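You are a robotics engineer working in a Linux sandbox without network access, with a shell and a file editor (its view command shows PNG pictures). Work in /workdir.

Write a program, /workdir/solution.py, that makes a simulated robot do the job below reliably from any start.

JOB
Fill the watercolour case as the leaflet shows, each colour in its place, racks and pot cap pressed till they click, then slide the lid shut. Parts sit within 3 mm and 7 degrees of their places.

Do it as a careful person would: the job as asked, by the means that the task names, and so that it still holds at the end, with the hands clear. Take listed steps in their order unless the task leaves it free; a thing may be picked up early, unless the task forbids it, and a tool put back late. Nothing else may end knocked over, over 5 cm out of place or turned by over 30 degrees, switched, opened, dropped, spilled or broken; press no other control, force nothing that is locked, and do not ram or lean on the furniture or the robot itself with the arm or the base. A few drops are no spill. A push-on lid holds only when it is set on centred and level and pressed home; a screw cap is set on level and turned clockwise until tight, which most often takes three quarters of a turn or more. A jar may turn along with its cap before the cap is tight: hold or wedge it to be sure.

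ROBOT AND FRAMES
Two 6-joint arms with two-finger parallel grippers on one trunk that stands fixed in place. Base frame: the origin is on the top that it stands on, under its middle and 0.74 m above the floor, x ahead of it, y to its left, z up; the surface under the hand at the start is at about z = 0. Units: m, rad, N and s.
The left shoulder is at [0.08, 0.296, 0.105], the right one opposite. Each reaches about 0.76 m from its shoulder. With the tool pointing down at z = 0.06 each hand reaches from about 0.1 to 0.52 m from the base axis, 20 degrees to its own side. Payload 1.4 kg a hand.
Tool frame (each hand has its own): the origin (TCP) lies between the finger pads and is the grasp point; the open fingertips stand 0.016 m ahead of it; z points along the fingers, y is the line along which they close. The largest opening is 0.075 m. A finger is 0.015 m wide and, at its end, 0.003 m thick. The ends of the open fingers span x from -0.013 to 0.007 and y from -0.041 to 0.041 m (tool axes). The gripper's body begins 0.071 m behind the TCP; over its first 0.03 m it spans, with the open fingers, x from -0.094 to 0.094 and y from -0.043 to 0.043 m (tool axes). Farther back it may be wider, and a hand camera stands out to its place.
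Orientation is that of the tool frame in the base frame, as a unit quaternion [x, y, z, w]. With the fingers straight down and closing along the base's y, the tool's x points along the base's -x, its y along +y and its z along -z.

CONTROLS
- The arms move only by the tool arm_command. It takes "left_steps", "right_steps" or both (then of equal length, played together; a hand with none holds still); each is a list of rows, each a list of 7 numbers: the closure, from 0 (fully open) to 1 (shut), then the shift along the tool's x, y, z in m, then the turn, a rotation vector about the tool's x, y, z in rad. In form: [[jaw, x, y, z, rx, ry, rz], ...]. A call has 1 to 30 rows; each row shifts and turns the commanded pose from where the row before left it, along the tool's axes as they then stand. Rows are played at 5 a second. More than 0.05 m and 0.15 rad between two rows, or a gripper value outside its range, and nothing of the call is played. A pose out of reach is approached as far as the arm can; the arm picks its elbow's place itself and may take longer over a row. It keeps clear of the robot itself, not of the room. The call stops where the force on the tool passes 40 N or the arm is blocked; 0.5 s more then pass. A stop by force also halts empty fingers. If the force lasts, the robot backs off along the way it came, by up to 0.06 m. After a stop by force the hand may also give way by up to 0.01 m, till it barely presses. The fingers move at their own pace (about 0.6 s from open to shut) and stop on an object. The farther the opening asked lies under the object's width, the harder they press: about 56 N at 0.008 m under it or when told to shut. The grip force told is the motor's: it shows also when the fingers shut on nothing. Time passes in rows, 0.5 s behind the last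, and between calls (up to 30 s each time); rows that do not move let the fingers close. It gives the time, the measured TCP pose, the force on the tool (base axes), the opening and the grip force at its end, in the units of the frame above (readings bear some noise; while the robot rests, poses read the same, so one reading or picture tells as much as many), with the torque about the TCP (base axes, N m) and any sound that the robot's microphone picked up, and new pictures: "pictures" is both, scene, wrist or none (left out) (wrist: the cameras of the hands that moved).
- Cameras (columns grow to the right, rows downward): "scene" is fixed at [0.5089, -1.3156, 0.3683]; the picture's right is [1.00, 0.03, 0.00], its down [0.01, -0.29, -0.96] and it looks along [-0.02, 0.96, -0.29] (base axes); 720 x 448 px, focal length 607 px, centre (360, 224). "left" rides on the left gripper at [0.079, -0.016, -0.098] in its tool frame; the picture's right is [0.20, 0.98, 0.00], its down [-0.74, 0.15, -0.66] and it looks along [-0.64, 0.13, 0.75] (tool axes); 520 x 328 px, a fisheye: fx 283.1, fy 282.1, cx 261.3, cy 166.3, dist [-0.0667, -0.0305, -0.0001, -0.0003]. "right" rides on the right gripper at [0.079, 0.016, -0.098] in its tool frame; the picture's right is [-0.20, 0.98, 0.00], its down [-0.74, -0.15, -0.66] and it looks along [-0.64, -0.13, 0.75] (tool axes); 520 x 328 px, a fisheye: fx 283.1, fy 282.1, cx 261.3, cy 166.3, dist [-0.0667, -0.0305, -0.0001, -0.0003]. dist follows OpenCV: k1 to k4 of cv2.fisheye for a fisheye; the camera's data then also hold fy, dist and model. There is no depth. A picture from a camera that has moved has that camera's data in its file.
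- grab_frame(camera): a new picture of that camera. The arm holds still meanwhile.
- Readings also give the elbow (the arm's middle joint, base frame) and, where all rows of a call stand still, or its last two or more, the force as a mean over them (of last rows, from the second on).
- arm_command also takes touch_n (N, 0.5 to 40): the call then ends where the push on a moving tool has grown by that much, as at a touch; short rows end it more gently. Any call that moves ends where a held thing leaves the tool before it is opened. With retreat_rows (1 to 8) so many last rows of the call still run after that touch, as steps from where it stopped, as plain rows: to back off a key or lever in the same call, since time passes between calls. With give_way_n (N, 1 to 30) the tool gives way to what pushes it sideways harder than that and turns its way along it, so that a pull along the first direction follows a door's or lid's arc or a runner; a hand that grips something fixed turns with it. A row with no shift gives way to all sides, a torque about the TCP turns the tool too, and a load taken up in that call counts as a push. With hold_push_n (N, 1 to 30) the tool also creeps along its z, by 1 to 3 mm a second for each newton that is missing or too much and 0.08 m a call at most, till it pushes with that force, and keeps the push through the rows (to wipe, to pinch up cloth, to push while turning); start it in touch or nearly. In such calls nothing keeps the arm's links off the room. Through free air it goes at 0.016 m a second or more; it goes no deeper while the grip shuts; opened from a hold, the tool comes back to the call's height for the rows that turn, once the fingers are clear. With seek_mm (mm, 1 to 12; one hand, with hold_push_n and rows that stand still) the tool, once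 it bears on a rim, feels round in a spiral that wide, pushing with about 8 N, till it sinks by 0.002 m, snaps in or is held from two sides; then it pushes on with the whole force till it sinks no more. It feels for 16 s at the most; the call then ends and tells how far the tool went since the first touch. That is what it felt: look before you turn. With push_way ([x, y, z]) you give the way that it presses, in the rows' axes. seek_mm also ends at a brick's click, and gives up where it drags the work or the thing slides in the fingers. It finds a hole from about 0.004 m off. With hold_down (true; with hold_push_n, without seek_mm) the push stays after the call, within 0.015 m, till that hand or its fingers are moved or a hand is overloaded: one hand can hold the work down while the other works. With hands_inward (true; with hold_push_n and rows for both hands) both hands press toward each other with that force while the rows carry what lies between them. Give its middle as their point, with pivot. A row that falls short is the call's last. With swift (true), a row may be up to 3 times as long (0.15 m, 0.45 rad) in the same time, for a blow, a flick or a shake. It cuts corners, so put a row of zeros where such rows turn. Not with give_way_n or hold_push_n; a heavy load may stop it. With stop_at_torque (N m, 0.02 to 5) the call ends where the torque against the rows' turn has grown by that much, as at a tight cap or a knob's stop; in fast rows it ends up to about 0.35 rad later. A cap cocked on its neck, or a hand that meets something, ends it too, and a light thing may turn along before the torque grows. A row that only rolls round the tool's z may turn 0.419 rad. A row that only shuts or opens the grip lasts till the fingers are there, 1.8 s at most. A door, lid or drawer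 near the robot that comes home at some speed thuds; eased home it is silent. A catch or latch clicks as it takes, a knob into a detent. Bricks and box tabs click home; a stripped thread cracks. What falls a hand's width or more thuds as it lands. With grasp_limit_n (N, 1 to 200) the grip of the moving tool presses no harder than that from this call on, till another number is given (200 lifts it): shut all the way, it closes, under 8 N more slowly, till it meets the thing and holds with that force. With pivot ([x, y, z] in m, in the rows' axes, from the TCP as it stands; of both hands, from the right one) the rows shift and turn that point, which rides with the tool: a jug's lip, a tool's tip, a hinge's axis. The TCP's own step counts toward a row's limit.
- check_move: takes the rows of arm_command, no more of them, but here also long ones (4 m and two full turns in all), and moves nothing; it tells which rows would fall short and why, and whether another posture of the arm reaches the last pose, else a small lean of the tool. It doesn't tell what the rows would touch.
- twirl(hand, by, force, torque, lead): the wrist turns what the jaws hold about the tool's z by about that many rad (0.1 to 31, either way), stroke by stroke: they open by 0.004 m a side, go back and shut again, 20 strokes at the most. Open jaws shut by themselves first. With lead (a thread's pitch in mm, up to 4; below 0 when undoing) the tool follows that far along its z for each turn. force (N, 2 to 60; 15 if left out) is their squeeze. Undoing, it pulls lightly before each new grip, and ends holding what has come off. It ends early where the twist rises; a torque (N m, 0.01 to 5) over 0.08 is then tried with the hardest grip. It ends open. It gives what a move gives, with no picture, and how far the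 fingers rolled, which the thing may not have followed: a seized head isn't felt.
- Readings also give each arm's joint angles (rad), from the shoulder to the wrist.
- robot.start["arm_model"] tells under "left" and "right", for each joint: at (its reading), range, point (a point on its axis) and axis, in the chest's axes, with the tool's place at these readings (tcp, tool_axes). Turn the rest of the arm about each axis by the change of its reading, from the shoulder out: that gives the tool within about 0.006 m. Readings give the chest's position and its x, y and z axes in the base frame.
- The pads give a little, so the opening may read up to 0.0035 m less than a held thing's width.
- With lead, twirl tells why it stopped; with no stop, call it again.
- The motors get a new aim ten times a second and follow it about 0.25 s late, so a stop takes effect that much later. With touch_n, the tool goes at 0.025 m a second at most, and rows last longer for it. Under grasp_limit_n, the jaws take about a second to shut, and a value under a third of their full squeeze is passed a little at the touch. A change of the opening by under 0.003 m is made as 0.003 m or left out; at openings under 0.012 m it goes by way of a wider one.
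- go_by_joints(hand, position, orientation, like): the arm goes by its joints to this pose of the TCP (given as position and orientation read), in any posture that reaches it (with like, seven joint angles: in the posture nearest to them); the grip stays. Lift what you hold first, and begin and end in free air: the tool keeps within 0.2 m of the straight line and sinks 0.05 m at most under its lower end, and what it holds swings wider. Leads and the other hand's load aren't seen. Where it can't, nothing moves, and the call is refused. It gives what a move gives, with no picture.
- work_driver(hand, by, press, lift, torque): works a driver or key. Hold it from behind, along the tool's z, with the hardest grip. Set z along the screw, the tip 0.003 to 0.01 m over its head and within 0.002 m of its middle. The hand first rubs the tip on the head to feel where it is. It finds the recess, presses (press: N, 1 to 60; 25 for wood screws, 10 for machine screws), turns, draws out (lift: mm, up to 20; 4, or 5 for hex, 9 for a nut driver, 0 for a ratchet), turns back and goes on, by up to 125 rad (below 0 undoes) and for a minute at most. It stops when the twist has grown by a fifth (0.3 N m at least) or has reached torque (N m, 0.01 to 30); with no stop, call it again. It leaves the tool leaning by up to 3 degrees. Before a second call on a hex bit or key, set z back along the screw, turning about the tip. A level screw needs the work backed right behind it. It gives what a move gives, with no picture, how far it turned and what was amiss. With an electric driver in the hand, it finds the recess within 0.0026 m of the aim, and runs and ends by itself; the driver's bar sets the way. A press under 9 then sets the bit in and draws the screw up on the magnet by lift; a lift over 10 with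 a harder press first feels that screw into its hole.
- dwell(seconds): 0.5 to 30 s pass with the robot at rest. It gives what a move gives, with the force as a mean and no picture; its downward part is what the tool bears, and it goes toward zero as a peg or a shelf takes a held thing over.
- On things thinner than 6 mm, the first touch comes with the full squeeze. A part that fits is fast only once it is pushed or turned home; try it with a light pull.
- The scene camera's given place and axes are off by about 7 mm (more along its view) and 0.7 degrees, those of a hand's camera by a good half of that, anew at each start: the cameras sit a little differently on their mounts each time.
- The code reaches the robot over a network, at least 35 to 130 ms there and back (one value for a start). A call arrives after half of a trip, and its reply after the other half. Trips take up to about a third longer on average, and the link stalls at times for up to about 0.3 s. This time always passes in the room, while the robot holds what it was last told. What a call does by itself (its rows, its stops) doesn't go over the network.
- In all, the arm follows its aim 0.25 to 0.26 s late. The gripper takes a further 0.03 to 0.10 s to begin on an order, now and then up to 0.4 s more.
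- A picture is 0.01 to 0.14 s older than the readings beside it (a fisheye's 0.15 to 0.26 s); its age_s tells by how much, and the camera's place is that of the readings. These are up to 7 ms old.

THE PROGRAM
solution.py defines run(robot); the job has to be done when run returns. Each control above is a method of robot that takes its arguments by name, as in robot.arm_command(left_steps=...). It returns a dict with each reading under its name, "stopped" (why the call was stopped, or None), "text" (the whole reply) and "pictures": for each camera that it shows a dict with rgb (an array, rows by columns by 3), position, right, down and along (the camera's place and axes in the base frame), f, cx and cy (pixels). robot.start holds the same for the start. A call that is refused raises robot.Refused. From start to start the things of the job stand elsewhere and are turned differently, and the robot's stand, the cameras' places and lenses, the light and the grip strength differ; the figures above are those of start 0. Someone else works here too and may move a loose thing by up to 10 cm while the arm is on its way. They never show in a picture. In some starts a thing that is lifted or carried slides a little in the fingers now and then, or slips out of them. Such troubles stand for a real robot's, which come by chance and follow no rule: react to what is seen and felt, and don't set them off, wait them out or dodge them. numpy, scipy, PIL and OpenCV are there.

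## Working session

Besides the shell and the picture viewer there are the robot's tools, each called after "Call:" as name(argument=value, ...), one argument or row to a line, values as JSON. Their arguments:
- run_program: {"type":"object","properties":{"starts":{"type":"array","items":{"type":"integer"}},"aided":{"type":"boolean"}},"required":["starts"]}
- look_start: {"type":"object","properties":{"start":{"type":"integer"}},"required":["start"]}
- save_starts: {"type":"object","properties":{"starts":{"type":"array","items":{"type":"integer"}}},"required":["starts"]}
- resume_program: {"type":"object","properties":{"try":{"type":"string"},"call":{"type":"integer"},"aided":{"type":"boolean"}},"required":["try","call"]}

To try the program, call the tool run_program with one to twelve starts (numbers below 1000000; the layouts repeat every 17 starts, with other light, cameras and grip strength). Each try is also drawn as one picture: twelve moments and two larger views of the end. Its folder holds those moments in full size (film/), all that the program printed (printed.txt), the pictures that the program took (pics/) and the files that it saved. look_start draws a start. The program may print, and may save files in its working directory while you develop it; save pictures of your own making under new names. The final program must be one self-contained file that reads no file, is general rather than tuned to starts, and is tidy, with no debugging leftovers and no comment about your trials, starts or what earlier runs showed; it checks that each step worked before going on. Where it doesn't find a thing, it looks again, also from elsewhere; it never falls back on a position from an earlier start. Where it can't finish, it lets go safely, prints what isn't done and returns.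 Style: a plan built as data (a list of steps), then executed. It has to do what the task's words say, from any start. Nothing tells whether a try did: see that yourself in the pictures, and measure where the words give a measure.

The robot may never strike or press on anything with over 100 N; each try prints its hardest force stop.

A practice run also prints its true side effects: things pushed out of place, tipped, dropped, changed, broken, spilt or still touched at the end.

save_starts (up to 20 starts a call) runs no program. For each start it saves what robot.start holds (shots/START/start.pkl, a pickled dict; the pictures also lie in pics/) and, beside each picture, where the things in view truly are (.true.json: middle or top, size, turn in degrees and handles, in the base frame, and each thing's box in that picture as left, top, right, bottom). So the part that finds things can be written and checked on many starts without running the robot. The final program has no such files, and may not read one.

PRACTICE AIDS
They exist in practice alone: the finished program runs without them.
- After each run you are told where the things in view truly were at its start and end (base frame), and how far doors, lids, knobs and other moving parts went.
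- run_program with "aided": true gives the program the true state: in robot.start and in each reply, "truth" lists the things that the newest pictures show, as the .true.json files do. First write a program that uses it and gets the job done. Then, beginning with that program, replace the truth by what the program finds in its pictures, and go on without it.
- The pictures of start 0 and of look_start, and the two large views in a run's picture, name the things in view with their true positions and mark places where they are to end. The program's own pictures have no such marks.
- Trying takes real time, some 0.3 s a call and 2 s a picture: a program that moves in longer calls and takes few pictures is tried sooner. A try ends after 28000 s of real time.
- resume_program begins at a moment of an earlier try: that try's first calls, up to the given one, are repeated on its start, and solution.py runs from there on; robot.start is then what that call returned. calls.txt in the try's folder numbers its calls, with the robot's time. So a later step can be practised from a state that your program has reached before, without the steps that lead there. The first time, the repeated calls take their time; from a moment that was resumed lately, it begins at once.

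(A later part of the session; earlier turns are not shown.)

```bash
cd /workdir; sed -i 's/0.287,0.112,0/0.206,0.1,0/g' an4.py; sed -i "s/o\['tag'\]\[0\]/o['tag'][:1]/" an4b.py; python3 an4.py $(ls -d runs/*|tail -1); python3 an4b.py
```

```text
[-0.0191 -0.0225  0.0268 -0.0263  0.0307  0.0761] 0.7464309890415979
0 cmd  -24 -16  -8   0   4   8  12  16  20  24  16   8   0  -4  -8 -12 -16 -20 -24
  c-q   -7  -1   5  11   8   7   8  12   7   9   5  -1  -1  -3  -4  -2  -5  -5  -4
  t-q    4   2   0  -2  -3  -3  -2  -1  -3  -1   3   5   4   5   3   4   4   4   3
1 cmd  -42 -28 -14   0   7  14  21  28  35  42  28  14   0  -7 -14 -21 -28 -35 -42
  c-q  -17  -3   9  22  16  20  16  22  15  20   6  -8 -19 -26 -24 -20 -26 -24 -22
  t-q    2   1  -1   0   1  -1   1   0   1   1   1   1   3   2   2   3   2   1   2
2 cmd  -42 -28 -14   0   7  14  21  28  35  42  28  14   0  -7 -14 -21 -28 -35 -42
  c-q  -17  -3   9   9  15   9   8  13  20  15   1 -13 -17 -12 -17 -13 -20 -19 -17
  t-q    0   1  -1  -2   1  -2   0   1   1   1   0   0   0   0   0   1   1   1   1
3 cmd  -72 -48 -24   0  12  24  36  48  60  72  48  24   0 -12 -24 -36 -48 -60 -72
  c-q  -19   5  13  13  15  18  12  14  14  15  -5 -17 -18 -13 -16 -16 -16 -21 -19
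  t-q    4  -1  -2  -2  -3  -2  -3  -4  -5  -5  -1   0   1   3   2   2   1   2   0
4 cmd  -72 -48 -24   0  12  24  36  48  60  72  48  24   0 -12 -24 -36 -48 -60 -72
  c-q  -12  10  15  14  14  17  17  15  18  13  -8 -12 -12 -12 -15 -13 -15 -14 -16
  t-q    7   1   0  -3  -1  -2  -3  -3  -3  -2   2   4   5   3   4   5   4   5   5
5 cmd  -96 -64 -32   0  16  32  48  64  80  96  64  32   0 -16 -32 -48 -64 -80 -96
  c-q  -14  15  10   9   9  12  12  14  14  18  -9 -18 -17 -17 -16 -14 -16 -17 -19
  t-q    5  -1  -3  -2  -2  -2  -1  -2  -1  -1   0   2   2   2   1   2   2   1   2
dither0   1  -3   1  -2  -3   3 |   1   1  -1   0   0   0 | [ 0.6  0.2 -0.3]
dither0   1   3 -12  -2  -3  -1 |   1   1   0   1   1  -1 | [-1.9  3.6 -1.6]
dither0  -1  -9  -7   0  -2   0 |  -1   3  -1   0   2   0 | [-0.8  2.2 -4.2]
dither0   1   3   4   5  -3   1 |  -1   1   1  -1   1   0 | [ 1.6 -1.9  0.8]
dither0   2  -7  -5   0  -2  -2 |   0   0   1   0   1  -2 | [-1.3  1.6 -3. ]
dither0  -1  -8   2   5   2  -1 |   1   3   0  -1   1   1 | [ 1.2 -1.1 -2.7]
dither1  -2  -3   1   0   3   3 |   2   1  -1  -1   1   1 | [ 0.9 -0.  -0.4]
dither1  -4  -4  -2   0   3   1 |   0   2  -1   1   0  -1 | [ 0.1  1.1 -1.6]
dither1   0  -1  -4   3   0   1 |   2   1   1  -2   0  -2 | [ 0.4  0.9 -1.9]
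dither1   0   0  -1   4   2   3 |   1   2   0   0   1   0 | [ 0.8 -0.2 -0.9]
dither1  -1   4 -10   2   4   1 |   1   0   1   0   1   0 | [-1.4  2.4 -1.5]
dither1   1  -1  -6   3   0   0 |   1   0   0   0   0  -1 | [-0.7  0.9 -1.7]
dither2   1  -6   0   6  -3  -1 |   3   2  -1   0   1  -2 | [ 1.9 -0.3 -2.2]
dither2   0   4  -4   0  -3   0 |   4   1   0  -1   0   0 | [ 0.7  1.6 -0.2]
dither2   2  -5  -1   5  -2   0 |   3   3   0  -1   1   1 | [ 1.  -0.1 -2.6]
dither2   3   2  -7   0   3  -2 |   0   1   0   0   1  -2 | [-2.   0.9 -1.1]
dither2   3  -5 -10  -2   1  -3 |   1   1   0   2   1  -1 | [-2.9  3.1 -3.7]
dither2   1  -7  -3   1  -4  -3 |   2   1  -1   1   2  -1 | [ 0.5  1.3 -2.3]
```

```bash
cd /workdir
python3 - <<'E'
import cv2,numpy as np
R='runs/005_start13/pics/'
def crop(n,x,y,w,h,s):
    im=cv2.imread(R+n+'.png')[y:y+h,x:x+w];return cv2.resize((255*(im/255.)**0.7).astype(np.uint8),None,fx=s,fy=s,interpolation=cv2.INTER_CUBIC)
a=[crop('015_left',205,75,90,75,5),crop('017_left',215,55,90,75,5),crop('015_left',75,90,90,75,5),crop('022_left',350,110,90,75,5),crop('029_left',210,90,90,75,5),crop('069_right',237,57,90,75,5),crop('074_right',222,68,90,77,5)[:375],crop('089_right',228,52,90,77,5)[:375],crop('082_right',220,0,90,75,5)]
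cv2.imwrite('pics/a.png',np.vstack([np.hstack(a[:3]),np.hstack(a[3:6]),np.hstack(a[6:])]))
import pickle
L=pickle.load(open('runs/005_start13/log_right.pkl','rb'))
S={}
for x in L:
    for t in x.get('truth') or []:
        if t['name'] in('pot cap','parts board','sliding lid','travel brush') or 1: S[t['name'],tuple(t['size'])]={k:v for k,v in t.items() if k not in('box','name')}
for k,v in S.items():print(k[0],v)
E
```

```text
watercolour case {'centre': [0.206, 0.1, 0.026], 'size': [0.256, 0.15, 0.051], 'yaw': -155.0, 'tilt': 0, 'foot_top_z': [0.0, 0.051]}
paint pan {'centre': [0.531, 0.522, 0.01], 'size': [0.02, 0.03, 0.014], 'yaw': 10.0, 'tilt': 90, 'foot_top_z': [0.0, 0.02]}
mixing well {'centre': [0.207, -0.115, 0.015], 'size': [0.032, 0.032, 0.017], 'yaw': -117.0, 'tilt': 0, 'foot_top_z': [0.006, 0.023]}
rinsing pot {'centre': [0.284, -0.314, 0.015], 'size': [0.038, 0.038, 0.024], 'yaw': 120.0, 'tilt': 12, 'foot_top_z': [-0.002, 0.033]}
travel brush {'centre': [0.307, -0.171, 0.018], 'size': [0.157, 0.009, 0.009], 'yaw': -90.0, 'tilt': 11, 'foot_top_z': [0.013, 0.024]}
sliding lid {'centre': [0.456, -0.224, 0.024], 'size': [0.247, 0.137, 0.021], 'yaw': 93.0, 'tilt': 0, 'foot_top_z': [0.013, 0.036]}
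```

View /workdir/pics/a.png

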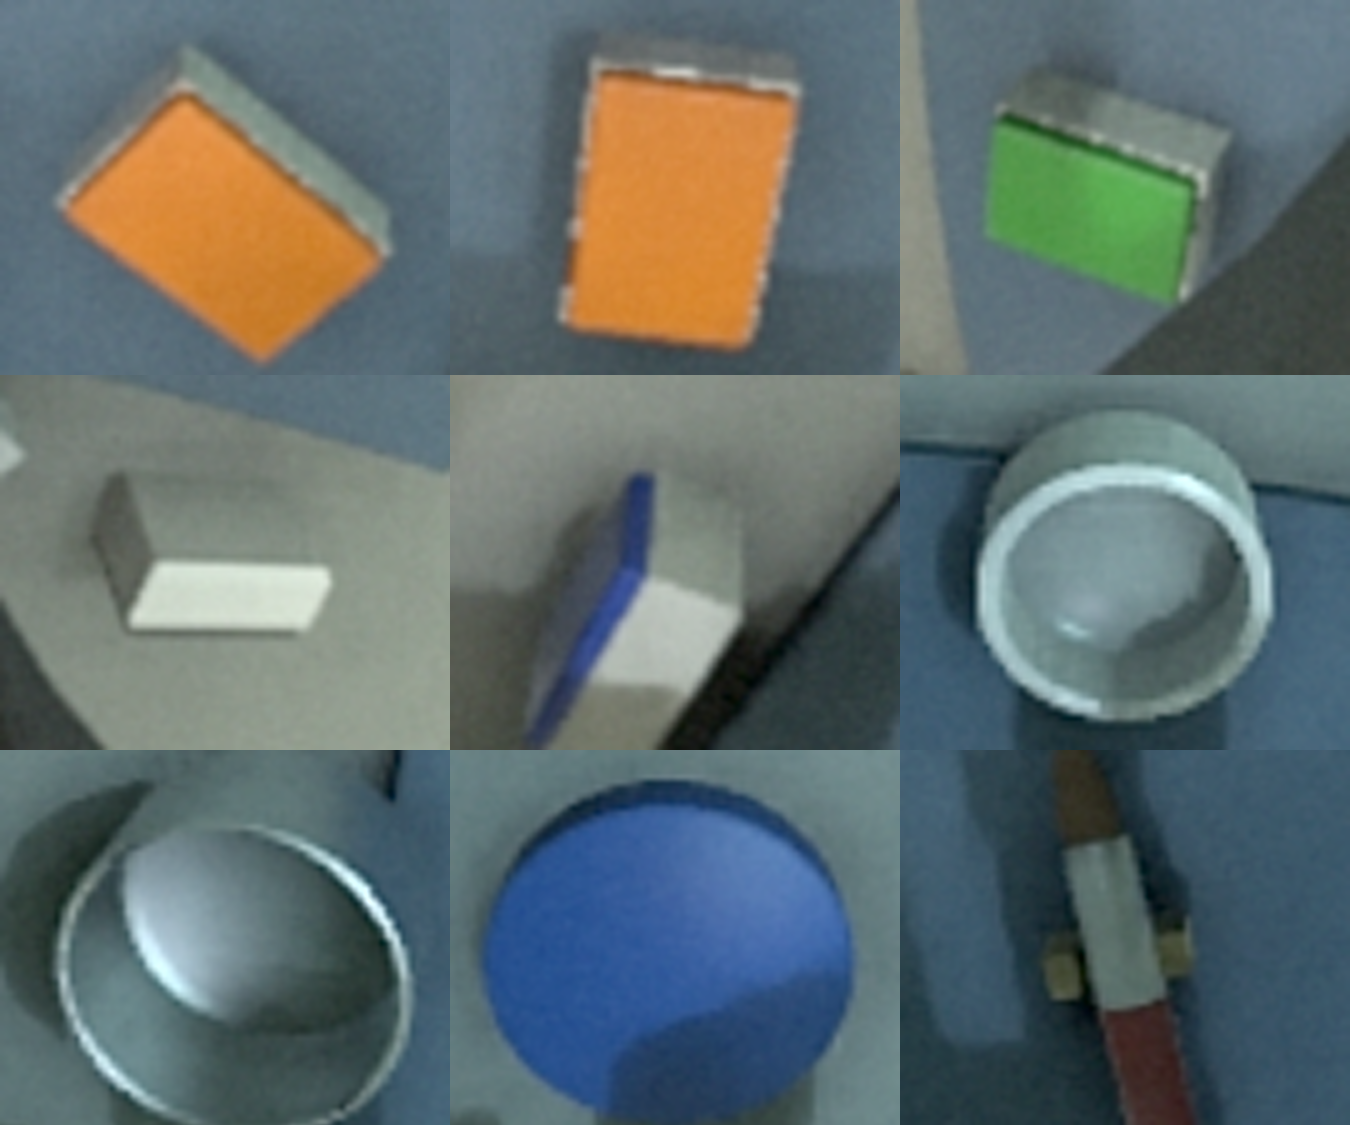

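```bash
cd /workdir; cat > lf.py <<'E'
from fit import *
OFF=np.array([-19.5,-20,24,-24,28,74])/1000
M=np.array([[0.2027,0.9792,0],[-0.7385,0.153,-0.657],[-0.6435,0.133,0.754]]).T;M=Rot.from_matrix(M).as_matrix()
def calib(c):
    Rc=np.array([c['right'],c['down'],c['along']]).T;R=Rot.from_matrix(Rc@M.T).as_matrix();p=c['position']-R@[0.0785,-0.016,-0.098]
    q=ik('left',p,R);p,R=fk('left',q+OFF);Rc=R@M
    return dict(c,position=p+R@[0.0735,-0.013,-0.097],right=Rc[:,0],down=Rc[:,1],along=Rc[:,2])
if __name__=='__main__':
  C={n:calib(load(f'runs/003_start13/pics/{n}_left.png')) for n in ('004','007','009','011','014','016','018','020')}
  F={'BL':{'014':(1492-1040,434-328),'016':(363,713-656),'018':(842-520,817-656),'011':(1013-520,457-328)},'BR':{'011':(659-520,352-328),'018':(582-520,799-656),'014':(1072-1040,342-328),'020':(1094-1040,828-656)},'TL':{'004':(836-520,233),'009':(344,577-328)},'TR':{'009':(1,499-328),'014':(1075-1040,604-328)}}
  for k,v in F.items():
    p,e=tri([C[i]['position'] for i in v],[rays(C[i],np.array(u)) for i,u in v.items()]);print(k,np.round(p*1000,1),round(e*1000,1))
  c=pickle.load(open('shots/13/start.pkl','rb'))['pictures']['scene']
  im=plane(c,[1.0,0.9,0],[0,-1,0],[-1,0,0],1.7,1.2,0.0015)
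  for x in np.arange(-0.1,1,0.1): cv2.putText(im,'%.1f'%x,(0,int((1-x)/0.0015)),0,0.4,(0,255,255));cv2.line(im,(0,int((1-x)/0.0015)),(1133,int((1-x)/0.0015)),(0,160,160))
  for y in np.arange(-0.7,0.9,0.1): cv2.putText(im,'%.1f'%y,(int((0.9-y)/0.0015),10),0,0.4,(0,255,255))
  cv2.imwrite('pics/a.png',im)
E
python3 lf.py
```

```text
Traceback (most recent call last):
  File "/workdir/lf.py", line 9, in <module>
    C={n:calib(load(f'runs/003_start13/pics/{n}_left.png')) for n in ('004','007','009','011','014','016','018','020')}
         ~~~~~^^^^^^^^^^^^^^^^^^^^^^^^^^^^^^^^^^^^^^^^^^^^^
  File "/workdir/lf.py", line 6, in calib
    q=ik('left',p,R);p,R=fk('left',q+OFF);Rc=R@M
                                   ~^~~~
TypeError: unsupported operand type(s) for +: 'NoneType' and 'float'
```

View /workdir/pics/a.png

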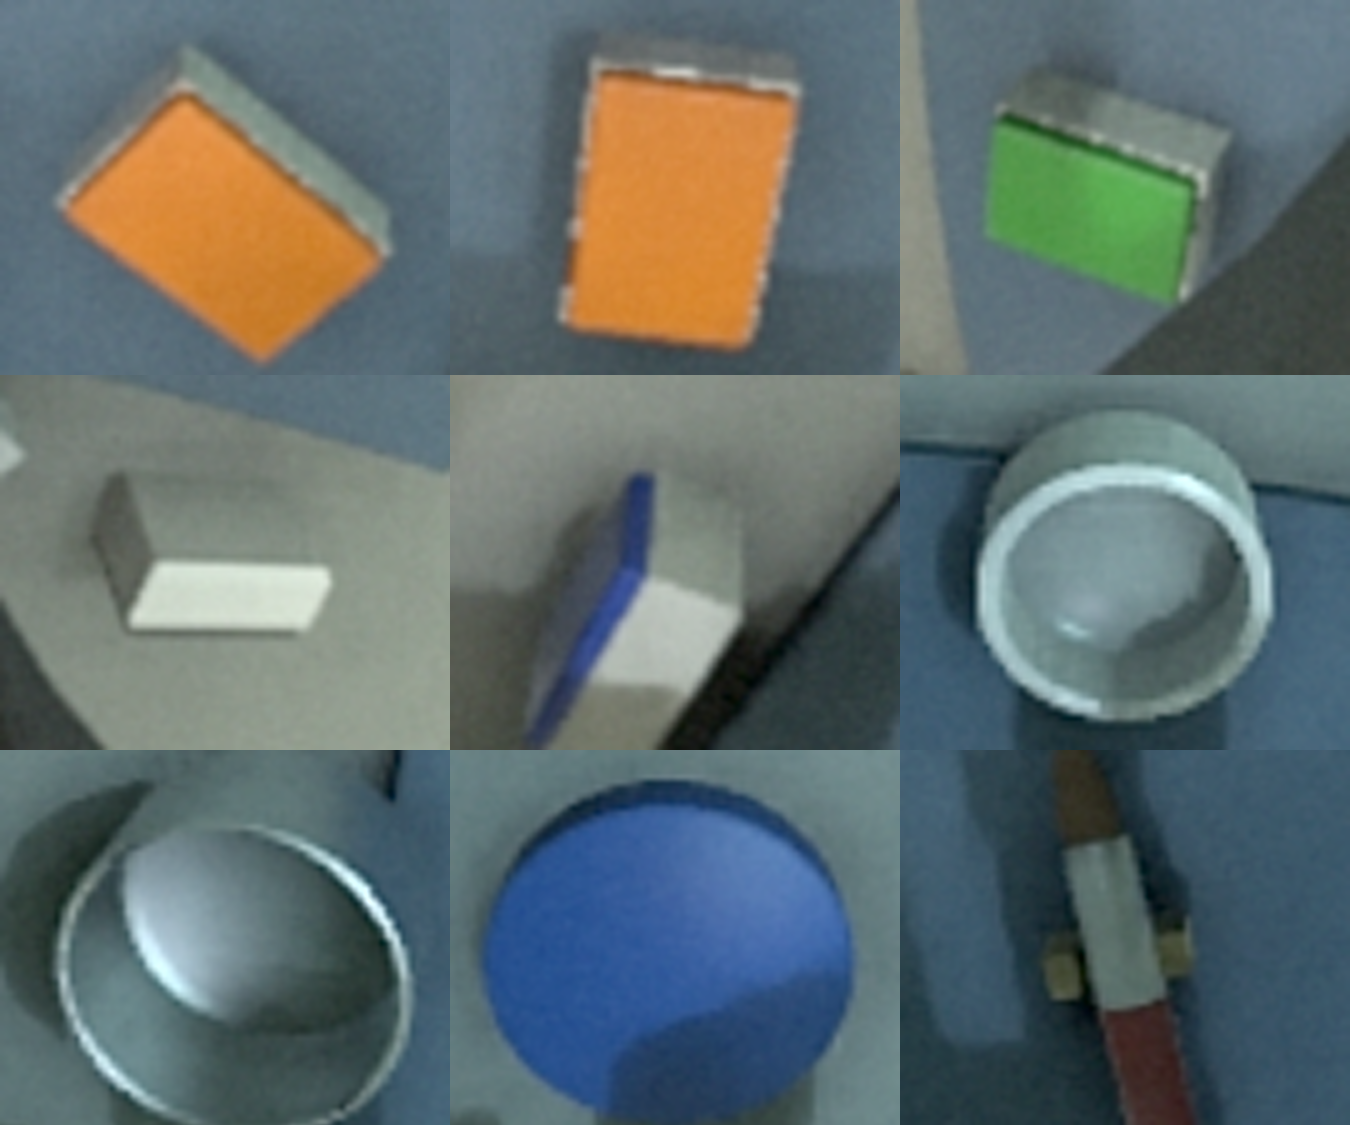

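```bash
cd /workdir; sed -i 's/if abs(k)>1: return None/if abs(k)>1.02: return None\n    k=min(k,1)/' base.py; python3 lf.py
```

```text
BL [535.5 339.6  -9.9] 28.8
BR [502.3 -58.7  38.7] 13.0
TL [679.5 332.7 263.4] 1.7
TR [695.1 -92.3 267.9] 1.0
```

View /workdir/pics/a.png

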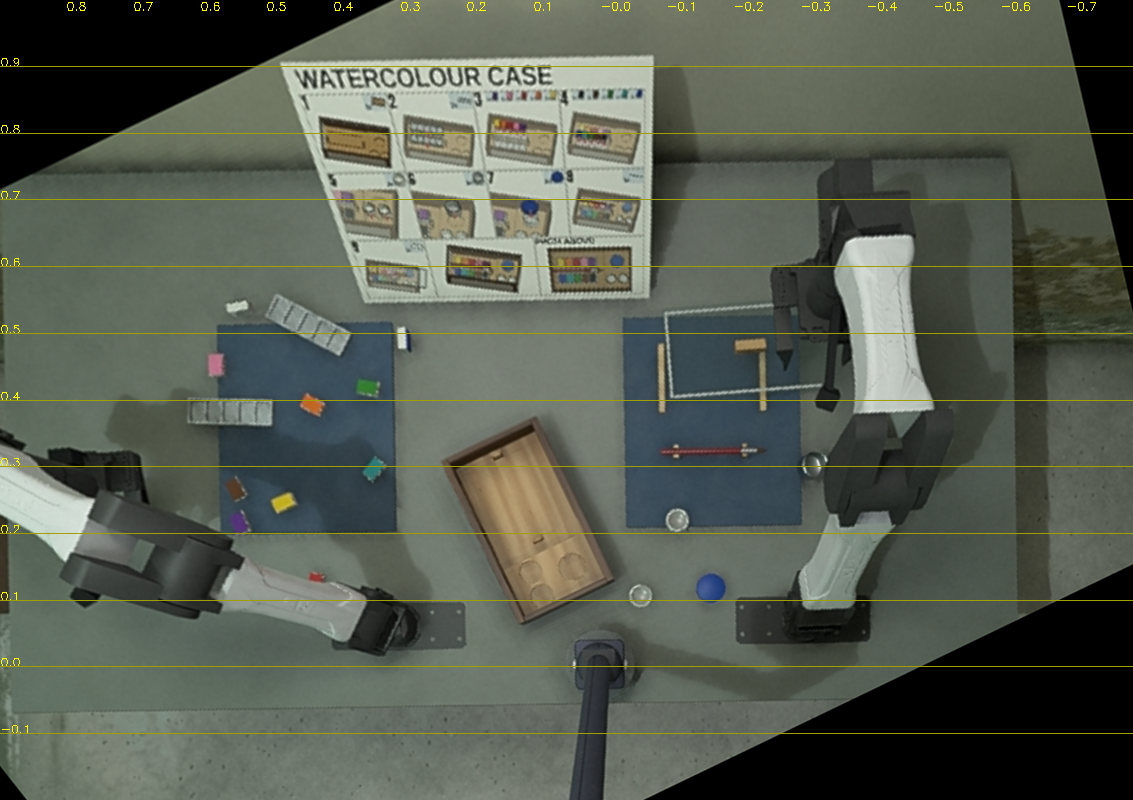

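```bash
cd /workdir; mkdir -p src
cat > src/a_geometry.py <<'E'
"""Fill the watercolour case as its leaflet shows and slide the lid shut.

The hand cameras do the measuring: wire models of the case and its parts are fitted to the edges
in their pictures, which also calibrates the soft arms. The job is the list PLAN at the end.
Poses are 4 x 4 matrices in the base frame; a part's origin is the middle of its underside.
"""
from dataclasses import dataclass, field

import cv2
import numpy as np
from scipy.optimize import least_squares
from scipy.spatial.transform import Rotation

MM = 0.001
DEG = np.pi / 180
UP = np.array([0.0, 0.0, 1.0])


class Trouble(Exception):
    """A step did not work out."""


# ---------------------------------------------------------------- poses

def pose(at=(0, 0, 0), turn=None):
    T = np.eye(4)
    T[:3, 3] = at
    if turn is not None:
        T[:3, :3] = turn
    return T


def shift(x=0.0, y=0.0, z=0.0):
    return pose((x, y, z))


def rot(vector):
    return pose(turn=cv2.Rodrigues(np.asarray(vector, float))[0])


def rot_x(angle):
    return rot((angle, 0, 0))


def rot_y(angle):
    return rot((0, angle, 0))


def rot_z(angle):
    return rot((0, 0, angle))


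def flat(x, y, yaw, z=0.0):
    return shift(x, y, z) @ rot_z(yaw)


def inv(T):
    return pose(-T[:3, :3].T @ T[:3, 3], T[:3, :3].T)


def apply(T, points):
    return np.asarray(points) @ T[:3, :3].T + T[:3, 3]


def rotvec(T):
    return Rotation.from_matrix(T[:3, :3]).as_rotvec()


def nudge(T, step):
    """T shifted by step[:3] and turned about its own origin by step[3:], in base axes."""
    return pose(T[:3, 3] + step[:3], rot(step[3:])[:3, :3] @ T[:3, :3])


def between(A, B):
    """The nudge that takes A to B."""
    return np.r_[B[:3, 3] - A[:3, 3], rotvec(B @ inv(A))]


def yaw_of(T):
    return np.arctan2(T[1, 0], T[0, 0])


def tilt_of(T):
    return np.arccos(np.clip(T[2, 2], -1, 1))


def wrap(angle, period=2 * np.pi):
    return (angle + period / 2) % period - period / 2


def norm(v):
    return np.linalg.norm(v, axis=-1)


def unit(v):
    return v / (norm(v)[..., None] + 1e-12)


def box_distance(points, low, high):
    """Signed distance of points from an axis-aligned box."""
    d = np.maximum(np.asarray(low) - points, points - np.asarray(high))
    return norm(np.maximum(d, 0)) + np.minimum(d.max(-1), 0)


DOWN = rot_y(np.pi)


# ---------------------------------------------------------------- arm kinematics
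# Joints: base yaw, shoulder, elbow, wrist pitch, wrist yaw, roll; the same signs for both arms.

SHOULDER, UPPER_ARM, FOREARM, WRIST = 0.02, 0.264, (0.245, 0.06), 0.074
TOOL = np.array([0.044, 0.0, 0.1662])
JOINT_LOW = np.array([-2.58, -1.53, 0.25, -1.535, -1.53, -2.055])
JOINT_HIGH = np.array([2.58, 2.05, 3.05, 1.535, 1.53, 2.055])


def links(root, q):
    """Frames of the shoulder, elbow, wrist pitch joint, wrist centre and tool."""
    shoulder = pose(root) @ rot_z(q[0]) @ shift(SHOULDER) @ rot_y(q[1])
    elbow = shoulder @ shift(z=UPPER_ARM) @ rot_y(q[2] - np.pi / 2)
    pitch = elbow @ shift(FOREARM[0], 0, FOREARM[1]) @ rot_y(q[3] - np.pi / 2)
    centre = pitch @ shift(z=-WRIST) @ rot_x(q[4])
    return shoulder, elbow, pitch, centre, centre @ rot_z(q[5]) @ DOWN @ pose(TOOL)


def forward(root, q):
    return links(root, q)[-1]


def inverse(root, T):
    """Joint angles for a tool pose, or None where it is too far away."""
    centre = apply(T, -TOOL) - root
    yaw = np.arctan2(centre[1], centre[0])
    M = rot_z(-yaw) @ T @ DOWN
    pitch = np.arctan2(M[0, 2], M[2, 2])
    r = np.hypot(centre[0], centre[1]) - SHOULDER + WRIST * np.sin(pitch)
    z = centre[2] + WRIST * np.cos(pitch)
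    fore = np.hypot(*FOREARM)
    cosine = (r * r + z * z - UPPER_ARM ** 2 - fore ** 2) / (2 * UPPER_ARM * fore)
    if abs(cosine) > 1:
        return None
    bend = np.arccos(cosine)
    shoulder = np.arctan2(r, z) - np.arctan2(fore * np.sin(bend), UPPER_ARM + fore * cosine)
    elbow = bend + np.arctan2(FOREARM[1], FOREARM[0])
    return np.array([yaw, shoulder, elbow, pitch - shoulder - elbow + np.pi,
                     -np.arcsin(np.clip(M[1, 2], -1, 1)), np.arctan2(M[1, 0], M[1, 1])])


def jacobian(root, q):
    T = forward(root, q)
    return np.array([between(T, forward(root, q + 1e-5 * e)) / 1e-5 for e in np.eye(6)]).T


# The hand as balls (x, y, z, radius) in the tool frame; a finger's y counts from its pad.
FINGER_BALLS = MM * np.array([
    [4.5, 1.3, 14, 2], [-3, 1.3, 14, 2], [4.5, 2, 6, 2.5], [-8, 2, 6, 2.5], [4, 2.5, -2, 3],
    [-11, 2.5, -2, 3], [3, 3.5, -11, 4], [-14, 3.5, -11, 4], [2, 5.5, -21, 6], [-18, 5.5, -21, 6],
    [0, 8, -32, 8], [-22, 8, -32, 8], [-3, 11, -45, 11], [-27, 11, -45, 11],
    [-3, 12, -60, 12], [-45, 12, -62, 12]])
BODY_BALLS = MM * np.array(
    [[x, y, -80, 12] for x in (0, -28, -56, -83) for y in (-33, 0, 33)]
    + [[-44, 0, z, 36] for z in (-112, -140, -170)] + [[x, 0, -108, 10] for x in (5, 30, 55)])
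CAMERA_BALL = MM * np.array([88, 0, -109, 24])


def hand_balls(side, gap):
    camera = CAMERA_BALL + (0, -0.018 * side, 0, 0)
    return np.vstack([(FINGER_BALLS + (0, gap / 2, 0, 0)) * (1, s, 1, 1) for s in (1, -1)]
                     + [BODY_BALLS, camera])


def placed(T, balls):
    return np.c_[apply(T, balls[:, :3]), balls[:, 3]]


def arm_balls(root, q):
    """Balls round the upper arm (first seven), forearm and wrist, and the tool pose."""
    shoulder, elbow, pitch, _, tool = links(root, q)
    upper = np.array([[0, 0, z, 0.042] for z in np.linspace(0, UPPER_ARM, 7)])
    fore = np.array([[x, 0, FOREARM[1], 0.038] for x in np.linspace(0.03, FOREARM[0], 6)])
    motor = np.array([[0.035, 0, -WRIST, 0.038], [0.06, 0, -WRIST, 0.038]])
    return np.vstack([placed(shoulder, upper), placed(elbow, fore), placed(pitch, motor)]), tool


def mast_balls():
    lean = np.array([-0.31, 0, 0.95])
    return np.array([[0, 0, 0.015, 0.052], [0, 0, 0.06, 0.045]]
                    + [[*(0.07 * UP + s * lean), 0.026] for s in np.arange(0.03, 0.75, 0.035)])


def pillar_balls(root):
    return np.array([[root[0], root[1], z, 0.038] for z in (0.015, 0.045)])


E
python3 - <<'E'
import sys;sys.path.insert(0,'src')
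from a_geometry import *
import pickle
from cam import proj
from base import jint
ims=[]
for s in (9,11,8,2):
    d=pickle.load(open(f'shots/{s}/start.pkl','rb'));c=d['pictures']['scene'];im=cv2.resize((255*(c['rgb'][:,:,::-1]/255.)**0.6).astype(np.uint8),None,fx=1.2,fy=1.2)
    B=[mast_balls()]
    for h,side in(('left',1),('right',-1)):
        root=np.array([0.06,0.3*side,0.105]);q=jint(h,d[h+'_joint angles']);a,T=arm_balls(root,q)
        B+=[a,placed(T,hand_balls(side,0.075)),pillar_balls(root)]
        assert abs(inverse(root,T)-q).max()<1e-6
    for b in np.vstack(B):
        u=proj(c,b[:3])*1.2;z=(b[:3]-c['position'])@c['along']
        if z>0.1:cv2.circle(im,tuple(u.astype(int).tolist()),int(b[3]/z*c['f']*1.2),(0,255,0),1)
    ims.append(im)
cv2.imwrite('pics/a.png',np.vstack([np.hstack(ims[:2]),np.hstack(ims[2:])]))
E
```

```text
(no output)
```

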